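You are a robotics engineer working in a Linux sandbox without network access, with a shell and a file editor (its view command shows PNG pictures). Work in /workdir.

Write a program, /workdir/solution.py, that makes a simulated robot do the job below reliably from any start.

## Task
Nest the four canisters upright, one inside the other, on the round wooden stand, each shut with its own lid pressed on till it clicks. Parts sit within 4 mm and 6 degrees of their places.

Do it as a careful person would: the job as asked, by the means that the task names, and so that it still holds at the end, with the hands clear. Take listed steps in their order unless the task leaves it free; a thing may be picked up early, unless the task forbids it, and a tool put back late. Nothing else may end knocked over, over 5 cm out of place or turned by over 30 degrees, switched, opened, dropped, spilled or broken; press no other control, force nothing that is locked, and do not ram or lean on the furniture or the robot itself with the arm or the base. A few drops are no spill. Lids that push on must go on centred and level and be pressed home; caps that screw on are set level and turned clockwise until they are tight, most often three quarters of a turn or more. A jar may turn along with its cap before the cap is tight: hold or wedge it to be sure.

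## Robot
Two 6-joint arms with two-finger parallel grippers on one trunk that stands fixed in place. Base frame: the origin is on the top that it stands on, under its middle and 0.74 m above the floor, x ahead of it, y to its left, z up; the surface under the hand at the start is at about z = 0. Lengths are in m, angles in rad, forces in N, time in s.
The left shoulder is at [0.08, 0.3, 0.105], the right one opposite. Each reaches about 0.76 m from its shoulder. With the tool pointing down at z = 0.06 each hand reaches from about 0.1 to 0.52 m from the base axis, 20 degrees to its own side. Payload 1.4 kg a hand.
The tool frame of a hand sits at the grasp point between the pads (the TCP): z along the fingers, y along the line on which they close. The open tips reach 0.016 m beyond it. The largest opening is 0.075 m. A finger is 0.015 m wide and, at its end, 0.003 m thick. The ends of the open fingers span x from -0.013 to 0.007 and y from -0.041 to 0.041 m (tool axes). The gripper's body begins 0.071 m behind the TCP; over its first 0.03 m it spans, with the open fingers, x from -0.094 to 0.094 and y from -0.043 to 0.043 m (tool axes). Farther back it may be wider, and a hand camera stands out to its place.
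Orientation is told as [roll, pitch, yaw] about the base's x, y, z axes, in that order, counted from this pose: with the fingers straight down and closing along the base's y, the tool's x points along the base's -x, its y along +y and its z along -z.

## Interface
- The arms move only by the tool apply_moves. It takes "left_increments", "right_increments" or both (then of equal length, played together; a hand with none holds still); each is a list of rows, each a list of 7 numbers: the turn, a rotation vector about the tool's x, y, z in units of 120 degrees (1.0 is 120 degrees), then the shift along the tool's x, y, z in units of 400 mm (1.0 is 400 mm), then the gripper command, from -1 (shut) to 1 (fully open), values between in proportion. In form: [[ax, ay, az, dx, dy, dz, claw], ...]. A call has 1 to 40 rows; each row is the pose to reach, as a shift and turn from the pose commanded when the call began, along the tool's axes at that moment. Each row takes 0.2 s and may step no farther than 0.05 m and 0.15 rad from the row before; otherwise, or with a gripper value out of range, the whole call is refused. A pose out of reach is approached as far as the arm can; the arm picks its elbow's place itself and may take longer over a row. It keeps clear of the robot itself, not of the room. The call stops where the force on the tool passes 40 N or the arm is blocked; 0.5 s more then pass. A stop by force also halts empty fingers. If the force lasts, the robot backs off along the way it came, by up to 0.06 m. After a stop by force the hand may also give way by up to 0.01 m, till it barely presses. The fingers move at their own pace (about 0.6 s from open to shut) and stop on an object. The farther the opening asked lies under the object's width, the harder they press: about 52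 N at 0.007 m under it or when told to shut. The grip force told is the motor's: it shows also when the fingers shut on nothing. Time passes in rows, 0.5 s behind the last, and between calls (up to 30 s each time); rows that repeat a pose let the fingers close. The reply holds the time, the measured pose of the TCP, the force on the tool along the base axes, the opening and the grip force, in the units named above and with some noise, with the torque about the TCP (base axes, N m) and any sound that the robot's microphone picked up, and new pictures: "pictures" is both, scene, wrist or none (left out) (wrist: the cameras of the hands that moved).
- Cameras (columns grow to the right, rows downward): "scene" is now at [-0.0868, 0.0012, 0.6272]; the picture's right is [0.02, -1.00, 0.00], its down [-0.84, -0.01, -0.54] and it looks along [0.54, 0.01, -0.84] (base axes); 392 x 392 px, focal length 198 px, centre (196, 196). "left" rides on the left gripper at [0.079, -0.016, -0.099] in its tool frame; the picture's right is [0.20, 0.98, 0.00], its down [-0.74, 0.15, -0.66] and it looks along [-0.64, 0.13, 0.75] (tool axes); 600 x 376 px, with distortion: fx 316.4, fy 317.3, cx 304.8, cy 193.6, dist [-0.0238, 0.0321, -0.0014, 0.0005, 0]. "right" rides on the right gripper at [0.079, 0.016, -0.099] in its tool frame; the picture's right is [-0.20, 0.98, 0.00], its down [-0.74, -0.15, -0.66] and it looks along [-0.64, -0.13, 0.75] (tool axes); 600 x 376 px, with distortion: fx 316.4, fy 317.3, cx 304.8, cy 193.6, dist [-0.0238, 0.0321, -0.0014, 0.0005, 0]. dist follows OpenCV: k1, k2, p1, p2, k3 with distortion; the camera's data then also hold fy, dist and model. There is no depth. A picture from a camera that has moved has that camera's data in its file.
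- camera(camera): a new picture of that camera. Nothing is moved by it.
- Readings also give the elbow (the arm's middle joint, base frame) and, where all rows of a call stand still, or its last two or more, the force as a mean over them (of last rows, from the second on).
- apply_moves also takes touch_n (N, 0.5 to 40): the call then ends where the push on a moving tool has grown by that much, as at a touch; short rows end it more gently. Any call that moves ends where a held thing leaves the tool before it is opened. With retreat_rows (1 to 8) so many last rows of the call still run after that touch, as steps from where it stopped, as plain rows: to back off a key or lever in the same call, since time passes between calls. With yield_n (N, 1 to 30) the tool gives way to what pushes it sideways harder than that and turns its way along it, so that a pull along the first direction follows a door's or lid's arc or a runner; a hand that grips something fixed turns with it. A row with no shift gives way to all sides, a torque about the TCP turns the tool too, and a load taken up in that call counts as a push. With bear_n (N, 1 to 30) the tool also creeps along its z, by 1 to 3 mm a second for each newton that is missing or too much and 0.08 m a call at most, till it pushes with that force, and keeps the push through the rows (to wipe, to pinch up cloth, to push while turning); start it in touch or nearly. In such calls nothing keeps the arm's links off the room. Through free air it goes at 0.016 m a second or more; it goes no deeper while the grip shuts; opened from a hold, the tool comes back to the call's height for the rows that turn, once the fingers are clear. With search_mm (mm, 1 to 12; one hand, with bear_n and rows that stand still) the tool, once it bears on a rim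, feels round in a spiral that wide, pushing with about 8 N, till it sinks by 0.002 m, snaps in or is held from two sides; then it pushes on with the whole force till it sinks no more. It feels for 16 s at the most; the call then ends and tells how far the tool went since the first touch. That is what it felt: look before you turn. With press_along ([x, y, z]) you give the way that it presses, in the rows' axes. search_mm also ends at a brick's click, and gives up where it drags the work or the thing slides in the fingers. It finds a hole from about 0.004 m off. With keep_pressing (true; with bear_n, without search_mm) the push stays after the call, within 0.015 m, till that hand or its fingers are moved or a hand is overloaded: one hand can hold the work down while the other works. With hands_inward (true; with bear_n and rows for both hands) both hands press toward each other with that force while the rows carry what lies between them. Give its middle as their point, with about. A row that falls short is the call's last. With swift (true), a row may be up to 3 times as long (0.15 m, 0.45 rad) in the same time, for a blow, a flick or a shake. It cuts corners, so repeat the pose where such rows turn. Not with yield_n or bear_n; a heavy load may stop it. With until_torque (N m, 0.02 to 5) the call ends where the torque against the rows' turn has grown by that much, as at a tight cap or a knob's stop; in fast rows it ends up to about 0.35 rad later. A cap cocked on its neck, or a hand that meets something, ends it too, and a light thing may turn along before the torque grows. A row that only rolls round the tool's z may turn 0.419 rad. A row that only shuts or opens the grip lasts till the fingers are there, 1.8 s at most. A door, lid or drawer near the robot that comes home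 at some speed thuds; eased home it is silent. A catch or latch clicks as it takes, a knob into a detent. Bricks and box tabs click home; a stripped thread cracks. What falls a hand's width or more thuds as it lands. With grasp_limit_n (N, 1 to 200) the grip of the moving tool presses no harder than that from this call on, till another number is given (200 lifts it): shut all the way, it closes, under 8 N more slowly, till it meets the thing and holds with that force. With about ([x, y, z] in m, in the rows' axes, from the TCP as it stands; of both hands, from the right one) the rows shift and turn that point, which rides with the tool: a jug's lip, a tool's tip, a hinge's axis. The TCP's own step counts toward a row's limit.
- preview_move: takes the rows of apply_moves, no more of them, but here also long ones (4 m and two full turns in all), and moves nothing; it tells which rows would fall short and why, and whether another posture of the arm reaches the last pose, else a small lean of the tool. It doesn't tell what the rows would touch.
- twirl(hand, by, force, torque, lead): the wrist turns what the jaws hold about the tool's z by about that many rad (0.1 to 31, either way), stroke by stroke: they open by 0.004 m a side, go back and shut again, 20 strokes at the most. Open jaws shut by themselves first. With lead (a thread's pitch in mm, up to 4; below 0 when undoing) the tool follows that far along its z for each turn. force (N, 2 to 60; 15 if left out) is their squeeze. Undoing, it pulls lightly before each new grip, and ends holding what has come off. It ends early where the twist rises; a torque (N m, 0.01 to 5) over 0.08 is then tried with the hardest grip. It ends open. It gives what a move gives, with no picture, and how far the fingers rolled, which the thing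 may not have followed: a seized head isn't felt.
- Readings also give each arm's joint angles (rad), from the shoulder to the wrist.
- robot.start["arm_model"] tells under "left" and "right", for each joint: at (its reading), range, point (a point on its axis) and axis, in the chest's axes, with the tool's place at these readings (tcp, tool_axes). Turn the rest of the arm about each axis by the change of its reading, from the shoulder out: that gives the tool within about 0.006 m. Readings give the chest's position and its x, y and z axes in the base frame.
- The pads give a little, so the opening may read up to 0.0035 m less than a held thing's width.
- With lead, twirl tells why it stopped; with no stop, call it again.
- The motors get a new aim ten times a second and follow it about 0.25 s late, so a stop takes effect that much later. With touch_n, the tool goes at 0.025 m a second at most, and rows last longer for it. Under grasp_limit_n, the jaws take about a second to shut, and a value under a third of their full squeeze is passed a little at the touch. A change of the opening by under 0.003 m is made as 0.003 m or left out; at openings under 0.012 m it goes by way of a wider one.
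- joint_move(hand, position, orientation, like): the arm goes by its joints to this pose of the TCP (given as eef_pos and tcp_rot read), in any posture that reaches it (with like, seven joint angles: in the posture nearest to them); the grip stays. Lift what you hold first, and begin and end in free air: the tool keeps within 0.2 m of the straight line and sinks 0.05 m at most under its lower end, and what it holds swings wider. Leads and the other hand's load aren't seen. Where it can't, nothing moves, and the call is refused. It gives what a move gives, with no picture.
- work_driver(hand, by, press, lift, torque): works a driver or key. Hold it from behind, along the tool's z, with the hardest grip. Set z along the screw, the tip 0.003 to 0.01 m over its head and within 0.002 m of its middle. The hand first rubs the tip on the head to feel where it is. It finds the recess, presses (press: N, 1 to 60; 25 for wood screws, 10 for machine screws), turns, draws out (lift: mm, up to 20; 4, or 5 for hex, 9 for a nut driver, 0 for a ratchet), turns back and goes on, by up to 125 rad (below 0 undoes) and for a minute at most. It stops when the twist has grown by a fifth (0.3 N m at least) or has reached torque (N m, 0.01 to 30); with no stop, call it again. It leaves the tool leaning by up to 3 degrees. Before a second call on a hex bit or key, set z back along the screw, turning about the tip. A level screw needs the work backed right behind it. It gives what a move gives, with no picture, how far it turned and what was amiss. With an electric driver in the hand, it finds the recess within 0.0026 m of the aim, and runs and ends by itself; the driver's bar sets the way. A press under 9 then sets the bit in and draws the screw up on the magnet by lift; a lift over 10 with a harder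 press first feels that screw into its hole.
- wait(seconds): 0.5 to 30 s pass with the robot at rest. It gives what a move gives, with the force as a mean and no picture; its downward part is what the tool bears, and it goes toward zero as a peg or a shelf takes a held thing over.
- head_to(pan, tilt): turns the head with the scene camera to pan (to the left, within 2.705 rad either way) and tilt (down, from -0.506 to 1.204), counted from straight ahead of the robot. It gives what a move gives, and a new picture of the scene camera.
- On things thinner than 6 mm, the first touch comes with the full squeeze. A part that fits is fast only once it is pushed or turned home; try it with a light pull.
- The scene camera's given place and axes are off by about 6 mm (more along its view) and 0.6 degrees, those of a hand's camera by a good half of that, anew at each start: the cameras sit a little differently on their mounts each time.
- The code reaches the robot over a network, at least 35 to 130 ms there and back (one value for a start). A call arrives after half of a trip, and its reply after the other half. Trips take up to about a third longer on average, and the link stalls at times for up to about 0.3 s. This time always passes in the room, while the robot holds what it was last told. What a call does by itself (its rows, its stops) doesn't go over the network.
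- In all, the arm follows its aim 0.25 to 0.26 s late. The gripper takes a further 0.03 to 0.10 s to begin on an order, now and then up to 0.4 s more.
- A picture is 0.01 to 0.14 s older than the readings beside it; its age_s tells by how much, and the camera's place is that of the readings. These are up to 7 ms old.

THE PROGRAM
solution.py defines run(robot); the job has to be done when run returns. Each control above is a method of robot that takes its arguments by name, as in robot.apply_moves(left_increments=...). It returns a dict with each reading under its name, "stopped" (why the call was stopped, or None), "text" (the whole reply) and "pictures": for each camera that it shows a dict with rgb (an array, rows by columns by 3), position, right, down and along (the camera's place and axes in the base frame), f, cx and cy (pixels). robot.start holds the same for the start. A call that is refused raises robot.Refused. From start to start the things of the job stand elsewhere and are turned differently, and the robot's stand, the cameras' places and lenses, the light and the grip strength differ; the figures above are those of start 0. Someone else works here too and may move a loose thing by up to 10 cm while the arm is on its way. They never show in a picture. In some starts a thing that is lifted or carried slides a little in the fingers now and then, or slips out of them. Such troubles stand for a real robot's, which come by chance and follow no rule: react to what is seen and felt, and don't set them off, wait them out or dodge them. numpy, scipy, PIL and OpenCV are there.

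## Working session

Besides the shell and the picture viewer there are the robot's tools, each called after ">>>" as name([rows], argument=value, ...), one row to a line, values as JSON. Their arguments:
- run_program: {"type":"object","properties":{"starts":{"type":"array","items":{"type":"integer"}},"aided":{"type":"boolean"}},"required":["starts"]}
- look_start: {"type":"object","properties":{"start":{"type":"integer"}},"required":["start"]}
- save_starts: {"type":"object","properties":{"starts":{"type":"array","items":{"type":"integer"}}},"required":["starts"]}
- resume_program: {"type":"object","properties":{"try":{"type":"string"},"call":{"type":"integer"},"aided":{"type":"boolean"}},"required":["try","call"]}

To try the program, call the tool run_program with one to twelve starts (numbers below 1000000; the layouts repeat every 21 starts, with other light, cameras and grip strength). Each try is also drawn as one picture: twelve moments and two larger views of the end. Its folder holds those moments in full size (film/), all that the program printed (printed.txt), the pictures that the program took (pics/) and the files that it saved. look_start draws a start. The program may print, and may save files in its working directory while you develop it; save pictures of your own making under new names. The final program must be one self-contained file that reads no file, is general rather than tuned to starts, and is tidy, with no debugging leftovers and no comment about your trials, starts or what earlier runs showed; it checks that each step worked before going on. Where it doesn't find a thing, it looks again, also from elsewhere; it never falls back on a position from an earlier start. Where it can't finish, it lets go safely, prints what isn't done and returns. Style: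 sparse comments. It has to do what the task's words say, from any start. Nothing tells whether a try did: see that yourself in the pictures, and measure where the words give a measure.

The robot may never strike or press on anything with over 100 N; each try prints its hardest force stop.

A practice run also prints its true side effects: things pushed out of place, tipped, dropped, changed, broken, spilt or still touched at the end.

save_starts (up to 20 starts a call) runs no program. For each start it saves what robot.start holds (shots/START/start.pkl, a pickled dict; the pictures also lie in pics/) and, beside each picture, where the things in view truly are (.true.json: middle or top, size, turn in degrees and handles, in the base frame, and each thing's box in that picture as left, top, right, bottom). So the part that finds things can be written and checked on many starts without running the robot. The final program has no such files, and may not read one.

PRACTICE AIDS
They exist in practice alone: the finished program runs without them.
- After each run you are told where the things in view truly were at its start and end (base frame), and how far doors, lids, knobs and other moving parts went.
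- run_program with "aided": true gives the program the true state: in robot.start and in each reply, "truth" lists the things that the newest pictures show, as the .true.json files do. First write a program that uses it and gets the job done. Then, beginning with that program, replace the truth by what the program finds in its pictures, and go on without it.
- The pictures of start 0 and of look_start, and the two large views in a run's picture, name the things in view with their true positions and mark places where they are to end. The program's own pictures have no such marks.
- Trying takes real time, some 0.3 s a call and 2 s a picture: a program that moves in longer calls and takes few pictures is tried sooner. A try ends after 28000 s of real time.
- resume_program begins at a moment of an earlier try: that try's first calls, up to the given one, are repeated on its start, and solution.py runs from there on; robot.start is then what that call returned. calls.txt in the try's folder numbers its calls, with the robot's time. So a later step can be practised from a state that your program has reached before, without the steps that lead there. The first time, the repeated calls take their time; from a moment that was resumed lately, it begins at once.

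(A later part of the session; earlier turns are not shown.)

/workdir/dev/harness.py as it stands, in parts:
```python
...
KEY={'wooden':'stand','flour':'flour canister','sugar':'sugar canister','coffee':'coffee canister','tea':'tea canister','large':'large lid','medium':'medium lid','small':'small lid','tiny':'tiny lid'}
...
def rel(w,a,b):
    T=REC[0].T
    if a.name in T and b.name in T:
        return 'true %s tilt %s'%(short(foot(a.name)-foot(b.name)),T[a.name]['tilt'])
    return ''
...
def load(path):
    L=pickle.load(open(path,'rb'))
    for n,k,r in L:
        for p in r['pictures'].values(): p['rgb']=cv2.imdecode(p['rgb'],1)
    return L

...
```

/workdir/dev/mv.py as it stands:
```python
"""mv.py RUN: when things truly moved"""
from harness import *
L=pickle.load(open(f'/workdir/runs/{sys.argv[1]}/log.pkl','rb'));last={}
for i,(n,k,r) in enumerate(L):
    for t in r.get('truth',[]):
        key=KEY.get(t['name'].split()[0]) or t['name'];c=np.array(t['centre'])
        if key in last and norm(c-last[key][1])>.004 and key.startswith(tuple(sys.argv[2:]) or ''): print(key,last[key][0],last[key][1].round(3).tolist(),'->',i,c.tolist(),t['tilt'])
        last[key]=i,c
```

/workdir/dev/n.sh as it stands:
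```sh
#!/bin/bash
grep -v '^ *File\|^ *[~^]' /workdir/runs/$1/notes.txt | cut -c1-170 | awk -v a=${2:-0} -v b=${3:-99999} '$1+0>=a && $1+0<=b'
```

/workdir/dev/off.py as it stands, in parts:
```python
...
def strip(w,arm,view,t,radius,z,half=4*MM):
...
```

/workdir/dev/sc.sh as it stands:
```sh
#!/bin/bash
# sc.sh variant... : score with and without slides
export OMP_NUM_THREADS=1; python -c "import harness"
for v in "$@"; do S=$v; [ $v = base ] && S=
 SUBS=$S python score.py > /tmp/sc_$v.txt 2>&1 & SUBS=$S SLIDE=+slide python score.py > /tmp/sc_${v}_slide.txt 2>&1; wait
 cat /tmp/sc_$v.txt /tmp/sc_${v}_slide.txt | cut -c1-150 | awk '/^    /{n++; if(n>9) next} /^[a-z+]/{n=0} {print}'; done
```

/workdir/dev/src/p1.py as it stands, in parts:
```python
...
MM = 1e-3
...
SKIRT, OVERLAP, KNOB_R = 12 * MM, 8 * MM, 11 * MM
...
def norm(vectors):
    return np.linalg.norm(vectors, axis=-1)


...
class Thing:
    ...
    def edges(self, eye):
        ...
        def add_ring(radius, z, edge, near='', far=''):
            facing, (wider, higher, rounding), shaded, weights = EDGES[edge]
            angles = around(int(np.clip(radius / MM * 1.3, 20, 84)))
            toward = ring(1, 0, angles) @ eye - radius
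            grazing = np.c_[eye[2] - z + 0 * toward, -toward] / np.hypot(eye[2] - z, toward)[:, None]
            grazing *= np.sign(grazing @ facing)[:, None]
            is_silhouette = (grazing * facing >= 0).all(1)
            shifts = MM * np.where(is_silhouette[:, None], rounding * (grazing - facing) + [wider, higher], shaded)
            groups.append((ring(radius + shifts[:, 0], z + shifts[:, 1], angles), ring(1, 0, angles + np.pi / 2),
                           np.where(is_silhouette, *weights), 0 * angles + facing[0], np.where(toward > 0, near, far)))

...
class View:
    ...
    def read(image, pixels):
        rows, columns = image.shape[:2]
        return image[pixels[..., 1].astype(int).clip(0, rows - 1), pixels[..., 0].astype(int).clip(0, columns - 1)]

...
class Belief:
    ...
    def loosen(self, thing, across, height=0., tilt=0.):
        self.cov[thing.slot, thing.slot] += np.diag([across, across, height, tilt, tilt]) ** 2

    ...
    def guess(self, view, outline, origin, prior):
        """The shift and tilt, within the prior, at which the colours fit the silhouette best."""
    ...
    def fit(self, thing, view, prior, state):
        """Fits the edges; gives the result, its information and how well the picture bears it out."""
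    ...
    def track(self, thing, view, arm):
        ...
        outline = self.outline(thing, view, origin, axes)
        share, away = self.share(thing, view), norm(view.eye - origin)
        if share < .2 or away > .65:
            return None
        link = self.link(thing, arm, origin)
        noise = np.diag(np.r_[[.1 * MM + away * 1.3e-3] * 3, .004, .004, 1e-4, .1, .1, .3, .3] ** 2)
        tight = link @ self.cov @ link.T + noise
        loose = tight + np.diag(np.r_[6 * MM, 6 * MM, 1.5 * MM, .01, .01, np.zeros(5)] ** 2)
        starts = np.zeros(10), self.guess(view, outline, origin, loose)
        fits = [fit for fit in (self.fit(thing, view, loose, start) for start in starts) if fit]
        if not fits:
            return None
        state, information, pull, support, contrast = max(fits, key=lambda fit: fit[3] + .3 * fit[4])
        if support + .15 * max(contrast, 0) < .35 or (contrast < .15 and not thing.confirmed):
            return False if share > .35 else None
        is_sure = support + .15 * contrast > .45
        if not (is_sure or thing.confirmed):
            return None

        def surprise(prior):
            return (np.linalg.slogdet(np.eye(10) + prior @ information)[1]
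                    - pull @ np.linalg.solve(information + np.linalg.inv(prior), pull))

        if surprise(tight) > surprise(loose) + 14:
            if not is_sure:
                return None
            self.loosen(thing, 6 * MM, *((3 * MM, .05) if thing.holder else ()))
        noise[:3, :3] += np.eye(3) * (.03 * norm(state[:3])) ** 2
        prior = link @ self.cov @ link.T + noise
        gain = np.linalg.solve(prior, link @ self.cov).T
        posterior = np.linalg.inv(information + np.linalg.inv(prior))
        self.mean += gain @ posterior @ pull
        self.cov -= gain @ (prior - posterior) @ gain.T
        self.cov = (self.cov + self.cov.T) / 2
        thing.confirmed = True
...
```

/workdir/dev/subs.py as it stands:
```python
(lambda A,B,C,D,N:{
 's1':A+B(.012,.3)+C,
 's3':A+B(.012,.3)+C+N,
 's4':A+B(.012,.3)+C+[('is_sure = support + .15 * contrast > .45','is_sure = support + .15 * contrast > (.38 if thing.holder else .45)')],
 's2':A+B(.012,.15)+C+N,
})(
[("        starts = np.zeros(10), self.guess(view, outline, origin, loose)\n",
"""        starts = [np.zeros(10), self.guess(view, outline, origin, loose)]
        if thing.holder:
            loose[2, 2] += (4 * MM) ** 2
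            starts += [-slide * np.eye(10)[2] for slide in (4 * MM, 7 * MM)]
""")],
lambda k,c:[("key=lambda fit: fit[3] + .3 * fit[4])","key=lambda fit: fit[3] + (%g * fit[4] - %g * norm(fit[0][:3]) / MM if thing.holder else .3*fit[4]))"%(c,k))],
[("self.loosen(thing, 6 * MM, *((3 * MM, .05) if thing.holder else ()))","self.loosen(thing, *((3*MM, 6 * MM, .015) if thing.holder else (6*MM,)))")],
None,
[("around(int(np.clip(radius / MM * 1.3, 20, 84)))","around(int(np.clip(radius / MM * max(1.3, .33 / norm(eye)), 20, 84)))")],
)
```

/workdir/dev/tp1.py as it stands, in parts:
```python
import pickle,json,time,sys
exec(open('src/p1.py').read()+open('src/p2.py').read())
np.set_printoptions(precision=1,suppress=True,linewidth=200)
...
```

View /workdir/dev/m0.png

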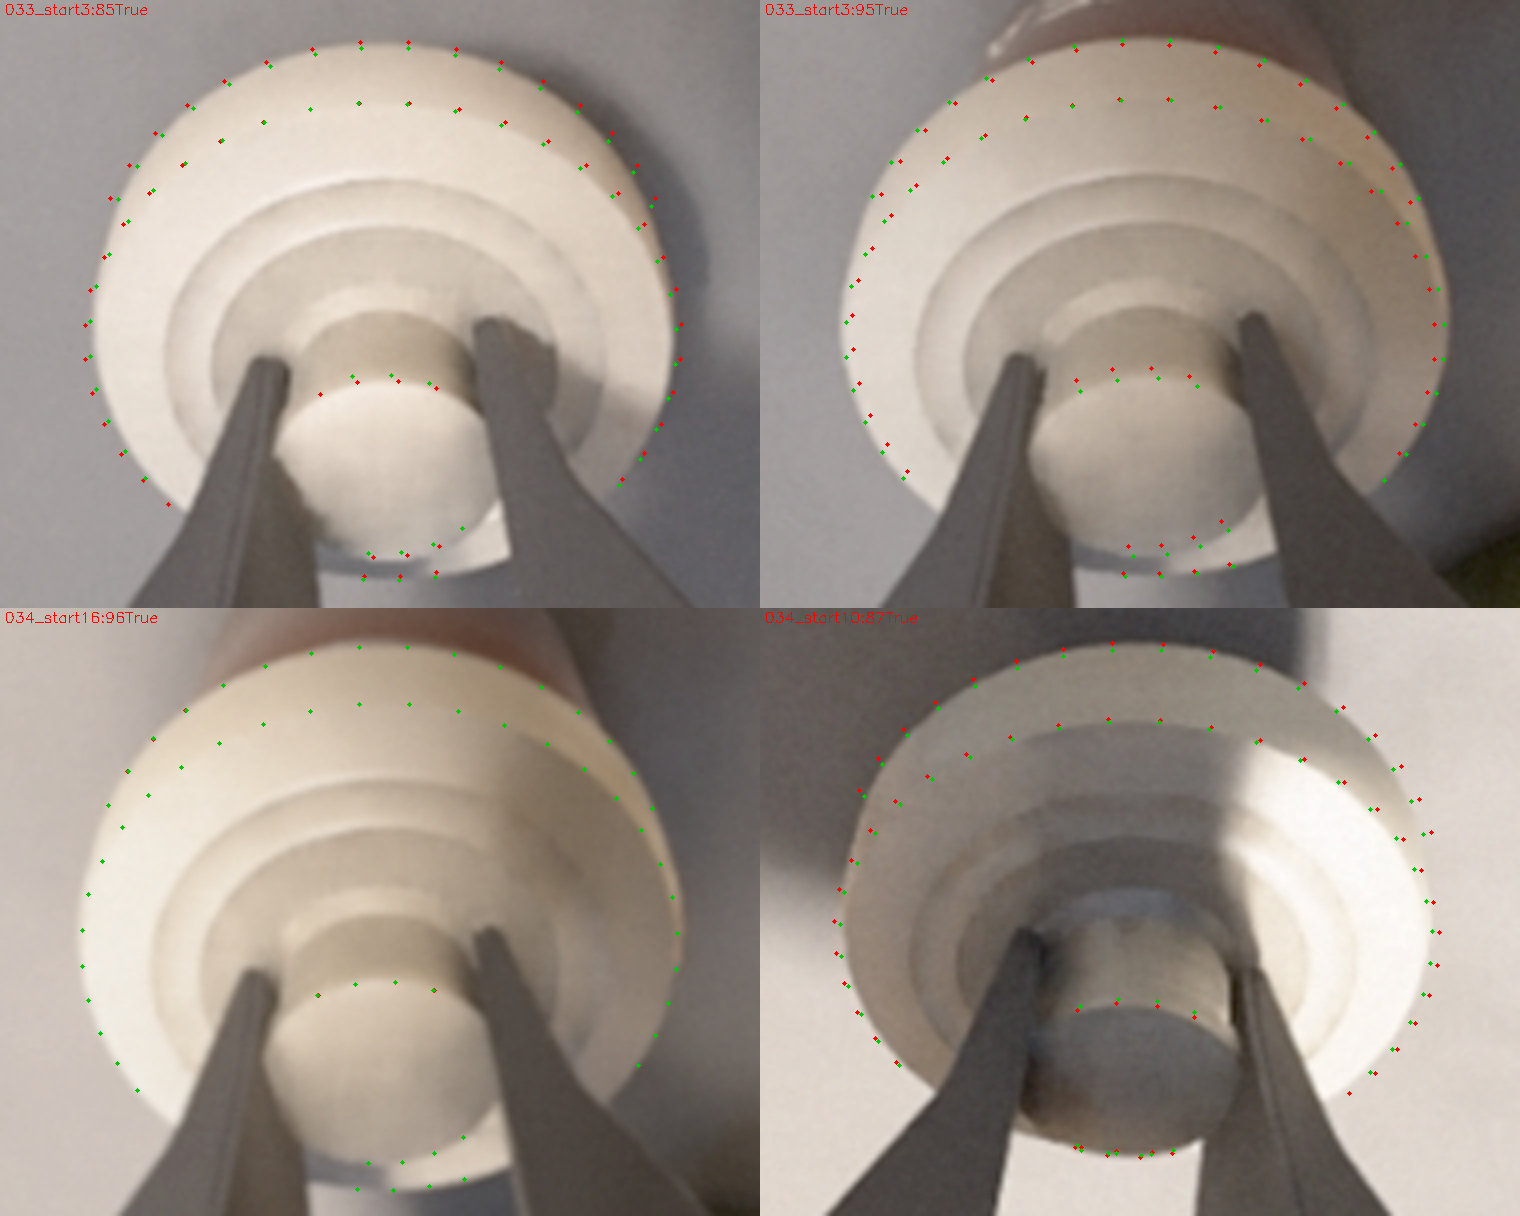

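```bash
cd /workdir/dev; python - <<'E'
s=open('subs.py').read()
W='''[("add_ring(self.width, self.lid_z + SKIRT, 'lid', 'cream', 'cream')","add_ring(self.width, self.lid_z + SKIRT, 'held lid' if self.holder else 'lid', 'cream', 'cream')"),("add_ring(self.width, self.lid_z, 'skirt')","add_ring(self.width, self.lid_z, 'held skirt' if self.holder else 'skirt')"),("    'knob': ((1, 1)","    'held lid': ((1, 1), (-.55, -.75, .65), (-.7, -1.05), (1, .5)),\\n    'held skirt': ((1, -1), (.3, -.2, .35), (0, 0), (1, 0)),\\n    'knob': ((1, 1)")]'''
s=s.replace(" 's2':"," 's5':A+B(.012,.3)+C+%s,\n 's6':A+B(.012,.3)+C+N+%s,\n 's2':"%(W,W))
open('subs.py','w').write(s)
E
./sc.sh s5 s6 | grep -v '^  flour\|^  sugar'; python - <<'E'
import pickle
for v in ('s1','s5','s6'):
    print(v,[r[5].split('/')[0].strip() for r in pickle.load(open(f'/tmp/score_{v}.pkl','rb')) if r[0]=='tiny lid'])
E
```

```text
s5
  coffee   n14 mean [ 0.1 -0.3 -0.1  0. ] rms [0.4 0.6 0.4 0.4] max [0.8 1.2 0.7 0.6]
  tea ca   n15 mean [ 0.3 -0.  -0.   0. ] rms [0.6 0.5 0.5 0.4] max [1.8 1.3 1.3 0.9]
  large    n15 mean [ 0.3 -0.3 -0.4  0.2] rms [0.6 0.6 0.6 0.3] max [1.2 1.1 1.  0.6]
  medium   n15 mean [ 0.3 -0.1 -0.4  0. ] rms [0.6 0.9 0.6 0.4] max [1.3 2.5 1.1 0.9]
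  small    n17 mean [ 0.4  0.1 -0.   0. ] rms [0.6 0.5 0.7 0.4] max [1.2 0.8 1.9 0.8]
  tiny l   n17 mean [ 0.5  0.2 -0.4  0. ] rms [0.8 0.6 0.7 0.6] max [1.7 1.4 1.4 1.5]
  all xy rms 1.25 z 0.60
    sugar  033_start1 406 [-2.2  0.8  0. ] 0.1 +63/58/0.6 +66/79/0.2 +75/94/0.1
    medium 034_start10 245 [ 0.3 -2.5 -1.1] 0.4 +49/61/0.5 +49/38/0.1 +54/70/0.1 +45/53/0.1
    flour  034_start12 329 [ 0.7 -5.1  0.1] 0.1 +57/79/8.5 +62/81/1.8 +61/82/3.5
    sugar  034_start12 362 [-2.4  1.8  0.2] 0.3 +59/64/0.5 +65/62/0.1 +73/83/0.1
s5+slide
  coffee   n14 mean [ 0.1 -0.3 -0.1  0. ] rms [0.4 0.5 0.3 0.4] max [0.8 1.2 0.5 0.5]
  tea ca   n15 mean [0.2 0.  0.  0. ] rms [0.5 0.5 0.6 0.4] max [0.9 1.2 1.3 0.9]
  large    n15 mean [ 0.3 -0.3 -0.4  0.2] rms [0.6 0.7 0.6 0.3] max [1.1 1.1 0.9 0.6]
  medium   n15 mean [ 0.3 -0.1 -0.4  0. ] rms [0.6 0.9 0.6 0.4] max [1.3 2.4 1.  0.9]
  small    n17 mean [0.4 0.1 1.6 0.1] rms [0.7 0.5 5.3 0.7] max [ 1.2  1.  16.6  2.3]
  tiny l   n17 mean [ 0.5  0.2  0.4 -0. ] rms [0.9 0.6 3.  0.6] max [ 2.7  1.1 12.1  1.6]
  all xy rms 1.18 z 2.33
    small  034_start10 180 [-0.5  0.8 16.6] 0.7 +49/39/0.2 -20/38/13.0 -23/4/5.2 -22/13/4.0
    medium 034_start10 245 [ 0.3 -2.4 -1. ] 0.5 +49/61/0.5 +49/38/8.0 +54/70/0.1 +44/53/0.1
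    tiny l 034_start8 72 [ 2.7  0.6 12.1] 0.8 +50/-30/0.2 -14/42/15.4 -20/33/13.2 -18/37/17.1
    flour  034_start8 328 [-3.4 -2.5  0.9] -0.7 +58/34/2.6 +58/63/3.4 +55/58/1.4
    small  034_start9 249 [ 0.9  0.2 14. ] 2.3 +51/42/0.2 -28/36/12.7 -25/58/9.3 -24/45/11.7
s6
  coffee   n14 mean [ 0.1 -0.3 -0.1  0.1] rms [0.5 0.6 0.4 0.4] max [1.  1.4 0.9 0.6]
  tea ca   n15 mean [ 0.2 -0.   0.   0. ] rms [0.6 0.5 0.5 0.4] max [1.8 1.3 1.3 0.9]
  large    n15 mean [ 0.4 -0.3 -0.5  0.2] rms [0.6 0.6 0.6 0.3] max [1.2 0.9 0.9 0.6]
  medium   n15 mean [ 0.3 -0.2 -0.4  0. ] rms [0.6 0.9 0.6 0.4] max [1.3 2.5 1.1 0.9]
  small    n17 mean [0.3 0.1 0.  0. ] rms [0.6 0.5 0.6 0.4] max [1.  0.9 1.2 0.8]
  tiny l   n17 mean [ 0.4  0.1 -0.3  0. ] rms [0.7 0.6 0.6 0.5] max [1.7 1.4 1.2 1.5]
  all xy rms 1.25 z 0.58
    sugar  033_start1 406 [-2.2  0.8  0. ] 0.1 +63/58/0.6 +66/79/0.2 +75/94/0.1
    medium 034_start10 245 [ 0.3 -2.5 -1.1] 0.4 +49/60/0.5 +49/38/0.1 +54/70/0.1 +45/53/0.1
    flour  034_start12 329 [ 0.7 -5.1  0.1] 0.1 +57/79/8.5 +62/81/1.8 +61/82/3.5
    sugar  034_start12 362 [-2.4  1.8  0.2] 0.3 +59/64/0.5 +65/62/0.1 +73/83/0.1
s6+slide
  coffee   n14 mean [ 0.  -0.3 -0.   0. ] rms [0.6 0.6 0.4 0.4] max [1.6 1.2 0.9 0.7]
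  tea ca   n15 mean [0.2 0.  0.  0.1] rms [0.6 0.4 0.5 0.4] max [1.8 0.9 1.2 0.9]
  large    n15 mean [ 0.3 -0.3 -0.4  0.2] rms [0.6 0.7 0.6 0.3] max [1.2 1.1 0.9 0.6]
  medium   n15 mean [ 0.3 -0.1 -0.4  0. ] rms [0.6 0.9 0.6 0.4] max [1.3 2.4 1.1 0.9]
  small    n17 mean [0.3 0.1 1.  0.1] rms [0.6 0.5 4.1 0.4] max [ 1.1  0.9 16.7  0.8]
  tiny l   n17 mean [ 0.4  0.2  0.5 -0. ] rms [0.9 0.5 3.2 0.5] max [ 2.3  1.1 12.7  1.4]
  all xy rms 1.19 z 1.99
    small  034_start10 180 [-0.6  0.9 16.7] 0.7 +50/38/0.2 -21/37/13.5 -25/5/6.6 -24/15/4.1
    medium 034_start10 245 [ 0.3 -2.4 -1.1] 0.5 +49/60/0.5 +49/38/8.0 +54/70/0.1 +45/53/0.1
    tiny l 034_start8 72 [ 2.3  0.3 12.7] 0.8 +53/-31/0.1 -18/28/15.8 -17/32/15.7 -20/33/17.2
    flour  034_start8 328 [-3.4 -2.5  0.9] -0.7 +58/34/2.6 +58/63/3.4 +55/58/1.4
s1 ['+60', '+45', '+46', '+38', '+49', '+47', '+36', '+50', '+58', '+54', '+40', '+47', '+57', '+43', '?35', '+45', '+47']
s5 ['+61', '+53', '+52', '+45', '+51', '+48', '+39', '+54', '+53', '+58', '+43', '+53', '+60', '+42', '+50', '+51', '+43']
s6 ['+63', '+54', '+54', '+50', '+53', '+49', '+46', '+57', '+56', '+61', '+45', '+56', '+63', '+46', '+53', '+53', '+45']
```

```bash
cd /workdir/dev; python - <<'E'
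def sub(f,a,b,n=1):
    s=open(f).read(); assert s.count(a)==n,(f,a,s.count(a)); open(f,'w').write(s.replace(a,b))
p1='src/p1.py'
sub(p1,"    'knob': ((1, 1)","    'held lid': ((1, 1), (-.55, -.75, .65), (-.7, -1.05), (1, .5)),\n    'held skirt': ((1, -1), (.3, -.2, .35), (0, 0), (1, 0)),\n    'knob': ((1, 1)")
sub(p1,"add_ring(self.width, self.lid_z + SKIRT, 'lid', 'cream', 'cream')","add_ring(self.width, self.lid_z + SKIRT, 'held lid' if self.holder else 'lid', 'cream', 'cream')")
sub(p1,"add_ring(self.width, self.lid_z, 'skirt')","add_ring(self.width, self.lid_z, 'held skirt' if self.holder else 'skirt')")
sub(p1,"radius / MM * 1.3, 20, 84","radius / MM * (2.4 if self.holder else 1.3), 20, 84")
sub(p1,"""        starts = np.zeros(10), self.guess(view, outline, origin, loose)
""","""        starts = [np.zeros(10), self.guess(view, outline, origin, loose)]
        if thing.holder:  # It may have slid down in the fingers.
            loose[2, 2] += (4 * MM) ** 2
            starts += [-slide * np.eye(10)[2] for slide in (4 * MM, 7 * MM)]
""")
sub(p1,"""        state, information, pull, support, contrast = max(fits, key=lambda fit: fit[3] + .3 * fit[4])
""","""        state, information, pull, support, contrast = max(
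            fits, key=lambda fit: fit[3] + .3 * fit[4] - 12 * norm(fit[0][:3]) * bool(thing.holder))
""")
sub(p1,"self.loosen(thing, 6 * MM, *((3 * MM, .05) if thing.holder else ()))","self.loosen(thing, *((3 * MM, 6 * MM, .015) if thing.holder else (6 * MM,)))")
E
./n.sh 034_start12 150 185; echo; ./n.sh 034_start15 258 290;python mv.py 034_start15 flour | head -3; echo; ./n.sh 034_start18 165 232; python mv.py 034_start18 flour coffee | head -30
```

```text
150     see sma+45/42/0.7
151     held [  7.1   0.  -29.   -0.7   0.9] planned [  6.6   0.  -31.5] w 22.7 lag [  2.3 -11.4  -6.1  12.    1.3  -3.8]
151 deliver right coffee
154     see sma+61/76/0.1 tea+39/45/2.8 cof+54/82/0.7 sug+39/61/1.5
156     see sma+60/76/0.0 tea+55/47/1.0 cof+54/58/0.7
161     MISS coffee 24/0/1.4 off by 1
161     see sma+60/77/0.1 cof-24/0/1.4
161    TROUBLE in deliver the coffee canister is not where it was
162 unload right
162 deliver right [ 400. -440.    0.]
165     see sma+63/74/0.0 sug+69/74/1.9 cof+59/66/2.4
169     let go [-79.7 176.   -1.3]
171 advance small lid coffee
171 park left
172 pick right small lid p0.46 y-0 -0.391
175     see sma+60/83/3.1 sug+62/70/5.1 cof+61/66/1.3
178     see sma+62/87/0.8
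183     see sma+56/64/0.4 sug+65/77/1.6 cof+63/64/0.8
184     held [  5.7   0.1 -30.2   0.8  -1.2] planned [  5.2   0.  -31.9] w 22.7 lag [ 1.4 -9.6 -7.8  8.8  1.8 -0.4]
184 deliver right coffee

259     shut sugar
259 advance flour stand
259 park right
262 pick left flour p0.60 y-77 -0.825
266     MISS flour 21/1/4.3 off by 91
266     see flo-21/1/4.3 sug+60/72/2.8
266    TROUBLE in grasp the flour canister is not where it was
266 inspect flour
266 park right
268     MISS flour 16/0/1.6 off by 91
268     see flo-16/0/1.6 sug+64/91/4.7
268 lose flour
268 park left
270 park right
272 search [2]
272     found [('flo', 11)]
272 inspect flour
272 park right
275     see flo+65/90/9.0 sug+57/68/2.9
275 advance flour stand
275 park left
278 pick right flour p0.60 y-77 0.743
283     see flo+72/88/2.4
286     see flo+65/77/0.7
290     see flo+66/82/4.5
flour canister 264 [0.543, 0.043, 0.062] -> 265 [0.456, 0.061, 0.062] 0
flour canister 288 [0.456, 0.059, 0.062] -> 289 [0.457, 0.06, 0.112] 1
flour canister 291 [0.457, 0.06, 0.112] -> 292 [0.268, -0.023, 0.176] 0

166     let go 
169 advance coffee sugar
169 park left
170     => MOVED coffee 0.38/0.11 err 49
170     stays large lid 0.38/0.11 err 12
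170     stays medium lid 0.38/0.11 err 8
170 inspect coffee
170 park left
173     see cof+66/67/44.7
173 advance coffee sugar
173 park left
174 pick right coffee p0.33 y-0 -0.550
177     see cof+57/76/0.5
180     see cof+56/67/0.5
184     see cof+57/66/0.6
185     held [  4.2  -0.4 -92.   -1.2  -1.8] planned [  3.9   0.  -92.9] w 22.3 lag [-1.3 10.5 -0.6  5.5  2.3  0.1]
185 deliver right sugar
189     see cof+49/57/0.3 sug+66/84/4.1
194     see cof+75/92/0.2 sug+62/86/1.4
197     let go [ 0.2 -0.2  4. ]
199 advance coffee sugar
199 park right
204     check coffee true [-1.  0.  4.] tilt 0 believed [ 0.4 -0.2  4. ]
204     see cof+71/92/2.9 sug+62/81/3.3 med+66/94/2.0
204     => coffee [-1.  0.  4.] tilt 0 nudges 0
204 advance medium lid sugar
204 park left
207     stays sugar 0.13/0.05 err 7
207     stays large lid 0.13/0.05 err 13
207 pick right medium lid p0.20 y-0 0.608
211     see med+65/88/1.3 sta+57/42/0.9
214     see med+60/80/0.7 sta+56/43/0.3
218     see med+60/77/0.5 sta+58/46/1.2
219     stays stand 0.18/0.11 err 12
219     => MOVED flour 0.32/-1.00 err 37
219     held [  3.5  -0.3 -29.9  -1.4  -0.4] planned [  2.5   0.  -31.7] w 22.6 lag [ 2.6 -6.9 -6.7  4.7  0.9 -1.6]
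219 deliver right sugar
222     see med+55/39/0.0 cof+64/70/2.0 sug+65/86/1.1
224     see med+51/51/0.0 cof+64/73/1.9 sug+62/87/3.6 flo+45/55/19.7
229     see med+53/50/0.0
coffee canister 182 [0.464, -0.557, 0.035] -> 183 [0.465, -0.558, 0.083] 1
coffee canister 185 [0.465, -0.558, 0.083] -> 186 [0.397, -0.354, 0.151] 5
coffee canister 186 [0.397, -0.354, 0.151] -> 187 [0.342, -0.125, 0.153] 2
coffee canister 187 [0.342, -0.125, 0.153] -> 188 [0.176, 0.065, 0.158] 1
coffee canister 189 [0.176, 0.065, 0.158] -> 190 [0.29, 0.022, 0.157] 1
coffee canister 191 [0.29, 0.022, 0.157] -> 192 [0.291, 0.023, 0.046] 0
coffee canister 195 [0.29, 0.021, 0.044] -> 196 [0.291, 0.02, 0.039] 0
flour canister 250 [0.522, -0.143, 0.062] -> 251 [0.526, -0.145, 0.062] 0
flour canister 251 [0.526, -0.145, 0.062] -> 252 [0.526, -0.145, 0.111] 1
flour canister 254 [0.526, -0.145, 0.111] -> 255 [0.379, -0.154, 0.105] 0
flour canister 256 [0.378, -0.154, 0.105] -> 257 [0.4, -0.352, 0.107] 1
flour canister 258 [0.401, -0.353, 0.106] -> 259 [0.405, -0.355, 0.108] 0
flour canister 259 [0.405, -0.355, 0.108] -> 260 [0.404, -0.355, 0.092] 1
flour canister 262 [0.403, -0.354, 0.09] -> 263 [0.402, -0.354, 0.086] 1
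flour canister 263 [0.402, -0.354, 0.086] -> 264 [0.402, -0.354, 0.072] 0
```

```bash
cd /workdir/dev; ./n.sh 034_start8 336 385; python mv.py 034_start8 sugar | awk '$3>330'; echo; ./n.sh 034_start13 125 196; python mv.py 034_start13 tea tiny | awk '$3>128 && $3<196 && $1=="tiny"'
```

```text
336 advance flour stand
336 park right
338     check flour true [ 2.  0. 10.] tilt 0 believed [ 1.4  0.9 10. ]
338     see flo+66/54/2.5 sta+59/60/0.3 sug+40/40/14.2
338     => flour [ 2.  0. 10.] tilt 0 nudges 0
338 advance sugar flour
338 park right
339     stays stand 0.11/-1.00 err 6
339 pick left sugar p0.60 y-0 0.889
342     see sug+62/89/17.0
342    TROUBLE in grasp the sugar canister has moved
342 advance sugar flour
342 park right
343     stays stand 0.10/-1.00 err 6
343 pick left sugar p0.46 y-0 0.899
346     see sug+65/92/0.4
349     see sug+52/76/0.5
352    ! stopped in row 7 (left hand): the held thing left the tool; the commanded pose is now the measured one None
352    TROUBLE in pick the sugar canister slipped out
353 inspect sugar
353 park right
355     see sug+47/94/19.6
355 advance sugar flour
355 park right
356     stays stand 0.11/-1.00 err 6
356 pick left sugar p0.46 y-0 0.918
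359     see sug+62/91/1.6
362     see sug+47/75/0.4
366     see sug+52/59/0.3
367     stays stand 0.10/-1.00 err 6
367     held [   5.3   -0.3 -119.7   -1.     8.3] planned [   5.2    0.  -119.9] w 22.2 lag [-1.4 -4.1 -1.1  8.   1.3 -3.3]
367 deliver left flour
371     see sug+59/78/0.1 flo+61/76/0.6
376     see sug+74/94/0.1 flo+54/80/1.6
379     let go [ 0.1 -0.5  4.2]
381 advance sugar flour
381 park right
383     check sugar true [0. 0. 4.] tilt 0 believed [0.8 0.1 4. ]
383     see sug+74/94/1.2 flo+64/92/2.1
383     => sugar [0. 0. 4.] tilt 0 nudges 0
383 advance large lid flour
383 park right
384     stays stand 0.10/-1.00 err 6
384 pick left large lid p0.20 y-0 -0.972
sugar canister 351 [0.305, 0.598, 0.048] -> 352 [0.291, 0.594, 0.048] 0
sugar canister 364 [0.291, 0.594, 0.048] -> 365 [0.291, 0.595, 0.087] 0
sugar canister 367 [0.291, 0.595, 0.087] -> 368 [0.54, 0.353, 0.105] 2
sugar canister 368 [0.54, 0.353, 0.105] -> 369 [0.424, 0.074, 0.165] 3
sugar canister 369 [0.424, 0.074, 0.165] -> 370 [0.249, 0.11, 0.149] 1
sugar canister 371 [0.249, 0.11, 0.149] -> 372 [0.372, 0.25, 0.205] 1
sugar canister 373 [0.372, 0.25, 0.205] -> 374 [0.374, 0.25, 0.072] 0
sugar canister 377 [0.374, 0.251, 0.068] -> 378 [0.374, 0.252, 0.063] 1

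125     see tea+47/18/1.2 med+65/89/1.8
126     stays stand 0.00/-1.00 err 7
126     held [  4.7   0.4 -63.8  -2.2   1.8] planned [  5.2   0.  -65.9] w 22.4 lag [-3.4 -8.8 -7.6  9.3 -5.1 -2.3]
126 deliver left coffee
129     see tea+60/44/0.0 cof+55/87/5.0
133     see tea+70/88/0.4 cof+56/81/2.3
137     let go [0.6 0.5 4.5]
139 advance tea coffee
139 park right
141     check tea true [0. 1. 4.] tilt 0 believed [-0.7  1.2  4. ]
141     see tea+73/91/2.3 cof+59/77/1.3
141 park right
144     see tea+75/91/1.6 cof+54/89/0.8
147     see tea+54/69/0.8 cof+53/67/0.7
154     let go [-0.3  0.8  4. ]
156 advance tea coffee
156 park right
158     check tea true [-1.  2.  4.] tilt 0 believed [-1.1  1.7  4. ]
158     see tea+72/91/1.0 cof+59/67/0.9
158 park right
161     see tea+75/91/1.3 cof+57/89/0.9
164     see tea+53/64/0.8 cof+53/65/0.4
172     let go [0.1 0.8 3.4]
174 advance tea coffee
174 park right
176     check tea true [-2.  1.  4.] tilt 0 believed [-1.6  1.3  4. ]
176     see tea+68/91/1.5 cof+52/71/2.4
176 park right
179     see tea+74/91/0.9 cof+55/89/0.4
182     see tea+51/68/1.6 cof+52/68/0.4
191     let go [-0.8  0.4  3.6]
193 advance tea coffee
193 park right
195     check tea true [-2.  1.  4.] tilt 0 believed [-1.7  0.9  4. ]
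195     see tea+70/90/1.3 cof+62/69/0.4
195     => tea [-2.  1.  4.] tilt 0 nudges 3
195 advance small lid coffee
195 park right
196     stays coffee 0.03/-1.00 err 7
196 pick left small lid p0.33 y-0 -0.753
tiny lid 129 [0.436, 0.636, 0.143] -> 130 [0.359, 0.692, 0.132] 1
tiny lid 131 [0.359, 0.692, 0.132] -> 132 [0.358, 0.692, 0.063] 1
tiny lid 133 [0.358, 0.692, 0.063] -> 134 [0.357, 0.691, 0.055] 1
tiny lid 135 [0.357, 0.691, 0.058] -> 136 [0.357, 0.691, 0.052] 1
tiny lid 149 [0.357, 0.692, 0.052] -> 150 [0.357, 0.692, 0.058] 0
tiny lid 151 [0.357, 0.692, 0.058] -> 152 [0.357, 0.692, 0.054] 0
tiny lid 166 [0.357, 0.692, 0.052] -> 167 [0.357, 0.693, 0.058] 0
tiny lid 168 [0.357, 0.693, 0.058] -> 169 [0.356, 0.692, 0.052] 0
```

```bash
cd /workdir; python - <<'E'
import json
d=json.load(open('shots/0/pics/000_scene.true.json'));print({k:v for k,v in d.items() if k!='things'});[print(t) for t in d['things'][:3]]
E
cat > dev/final.py <<'E'
"""final.py RUN... : offsets of the nested things from the stand's centre, from the last truth entries and the offsets at enclosure"""
from harness import *
for run in sys.argv[1:]:
    L=pickle.load(open(f'/workdir/runs/{run}/log.pkl','rb'));rel={};N=['stand','flour canister','sugar canister','coffee canister','tea canister'];LID=dict(zip(N[1:],['large lid','medium lid','small lid','tiny lid']));cur={};last={}
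    for i,(n,k,r) in enumerate(L):
        T={KEY[t['name'].split()[0]]:t for t in r.get('truth',[]) if t['name'].split()[0] in KEY}
        for c,l in LID.items():
            if c not in T and l in T and c in cur and cur[c].get('shut'): T[c]=dict(T[l],turn=None,lid=1)
            if c in T and l in T and norm(np.array(T[c]['centre'][:2])-T[l]['centre'][:2])<.003: T[c]=dict(T[c],shut=1)
            elif c in T and c in cur and cur[c].get('shut'): T[c]=dict(T[c],shut=1)
        cur.update(T)
        for a,b in zip(N[1:],N):
            if a in T and b in T and T[b]['tilt']<1 and T[a]['tilt']<1:
                d=(np.array(T[a]['centre'])-T[b]['centre'])[:2]*1e3
                if norm(d)<12: rel.setdefault(a,[]).append((i,d))
    print(run,' | '.join('%s %s'%(a[:3],' '.join('%d:%.1f'%(i,norm(d)) for i,d in (rel[a][:0]+rel[a][-1:]))) for a in N[1:] if a in rel))
E
cd dev; python final.py 033_start{1,3,5,6,11,14} 034_start{8,10,12,13,15,16,18,19,20}
```

```text
{'time_s': 0.0}
{'name': 'wooden stand', 'centre': [0.465, -0.042, 0.011], 'size': [0.196, 0.196, 0.022], 'yaw': 91.0, 'tilt': 0, 'foot_top_z': [0.0, 0.022], 'box': [185, 147, 233, 186]}
{'name': 'flour canister', 'centre': [0.174, -0.15, 0.062], 'size': [0.156, 0.156, 0.123], 'yaw': -10.0, 'tilt': 0, 'foot_top_z': [0.0, 0.123], 'box': [220, 195, 280, 258]}
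{'name': 'sugar canister', 'centre': [0.195, 0.091, 0.048], 'size': [0.124, 0.124, 0.096], 'yaw': -82.0, 'tilt': 0, 'foot_top_z': [0.0, 0.096], 'box': [146, 197, 188, 245]}
033_start1 flo 487:1.4 | sug 487:2.2 | cof 308:1.0 | tea 196:1.0
033_start3 flo 376:1.0 | sug 376:2.2 | cof 376:1.0 | tea 376:1.4
033_start5 flo 470:1.4 | sug 452:0.0 | cof 391:1.4 | tea 260:2.2
033_start6 flo 351:1.4 | sug 351:0.0 | cof 351:1.4 | tea 176:1.0
033_start11 flo 388:1.0 | sug 388:2.0 | cof 388:1.0 | tea 388:1.0
033_start14 flo 435:2.2 | sug 435:0.0 | cof 435:0.0 | tea 284:1.4
034_start8 flo 425:1.0 | sug 425:1.4 | cof 425:6.7 | tea 425:7.3
034_start10 flo 359:1.0 | sug 359:1.4 | cof 359:1.0 | tea 359:1.0
034_start12 flo 428:2.0 | sug 428:1.0 | cof 307:1.0 | tea 207:2.0
034_start13 flo 397:2.0 | sug 397:1.4 | cof 397:1.0 | tea 397:2.2
034_start15 flo 376:1.0 | sug 376:1.0 | cof 265:1.0 | tea 192:1.4
034_start16 flo 409:2.2 | sug 409:1.0 | cof 409:0.0 | tea 409:0.0
034_start18 flo 334:2.2 | sug 334:1.4 | cof 334:1.0 | tea 147:0.0
034_start19 flo 380:1.0 | sug 380:0.0 | cof 380:1.0 | tea 380:1.4
034_start20 flo 445:1.4 | sug 445:1.0 | cof 274:1.0 | tea 204:1.0
```

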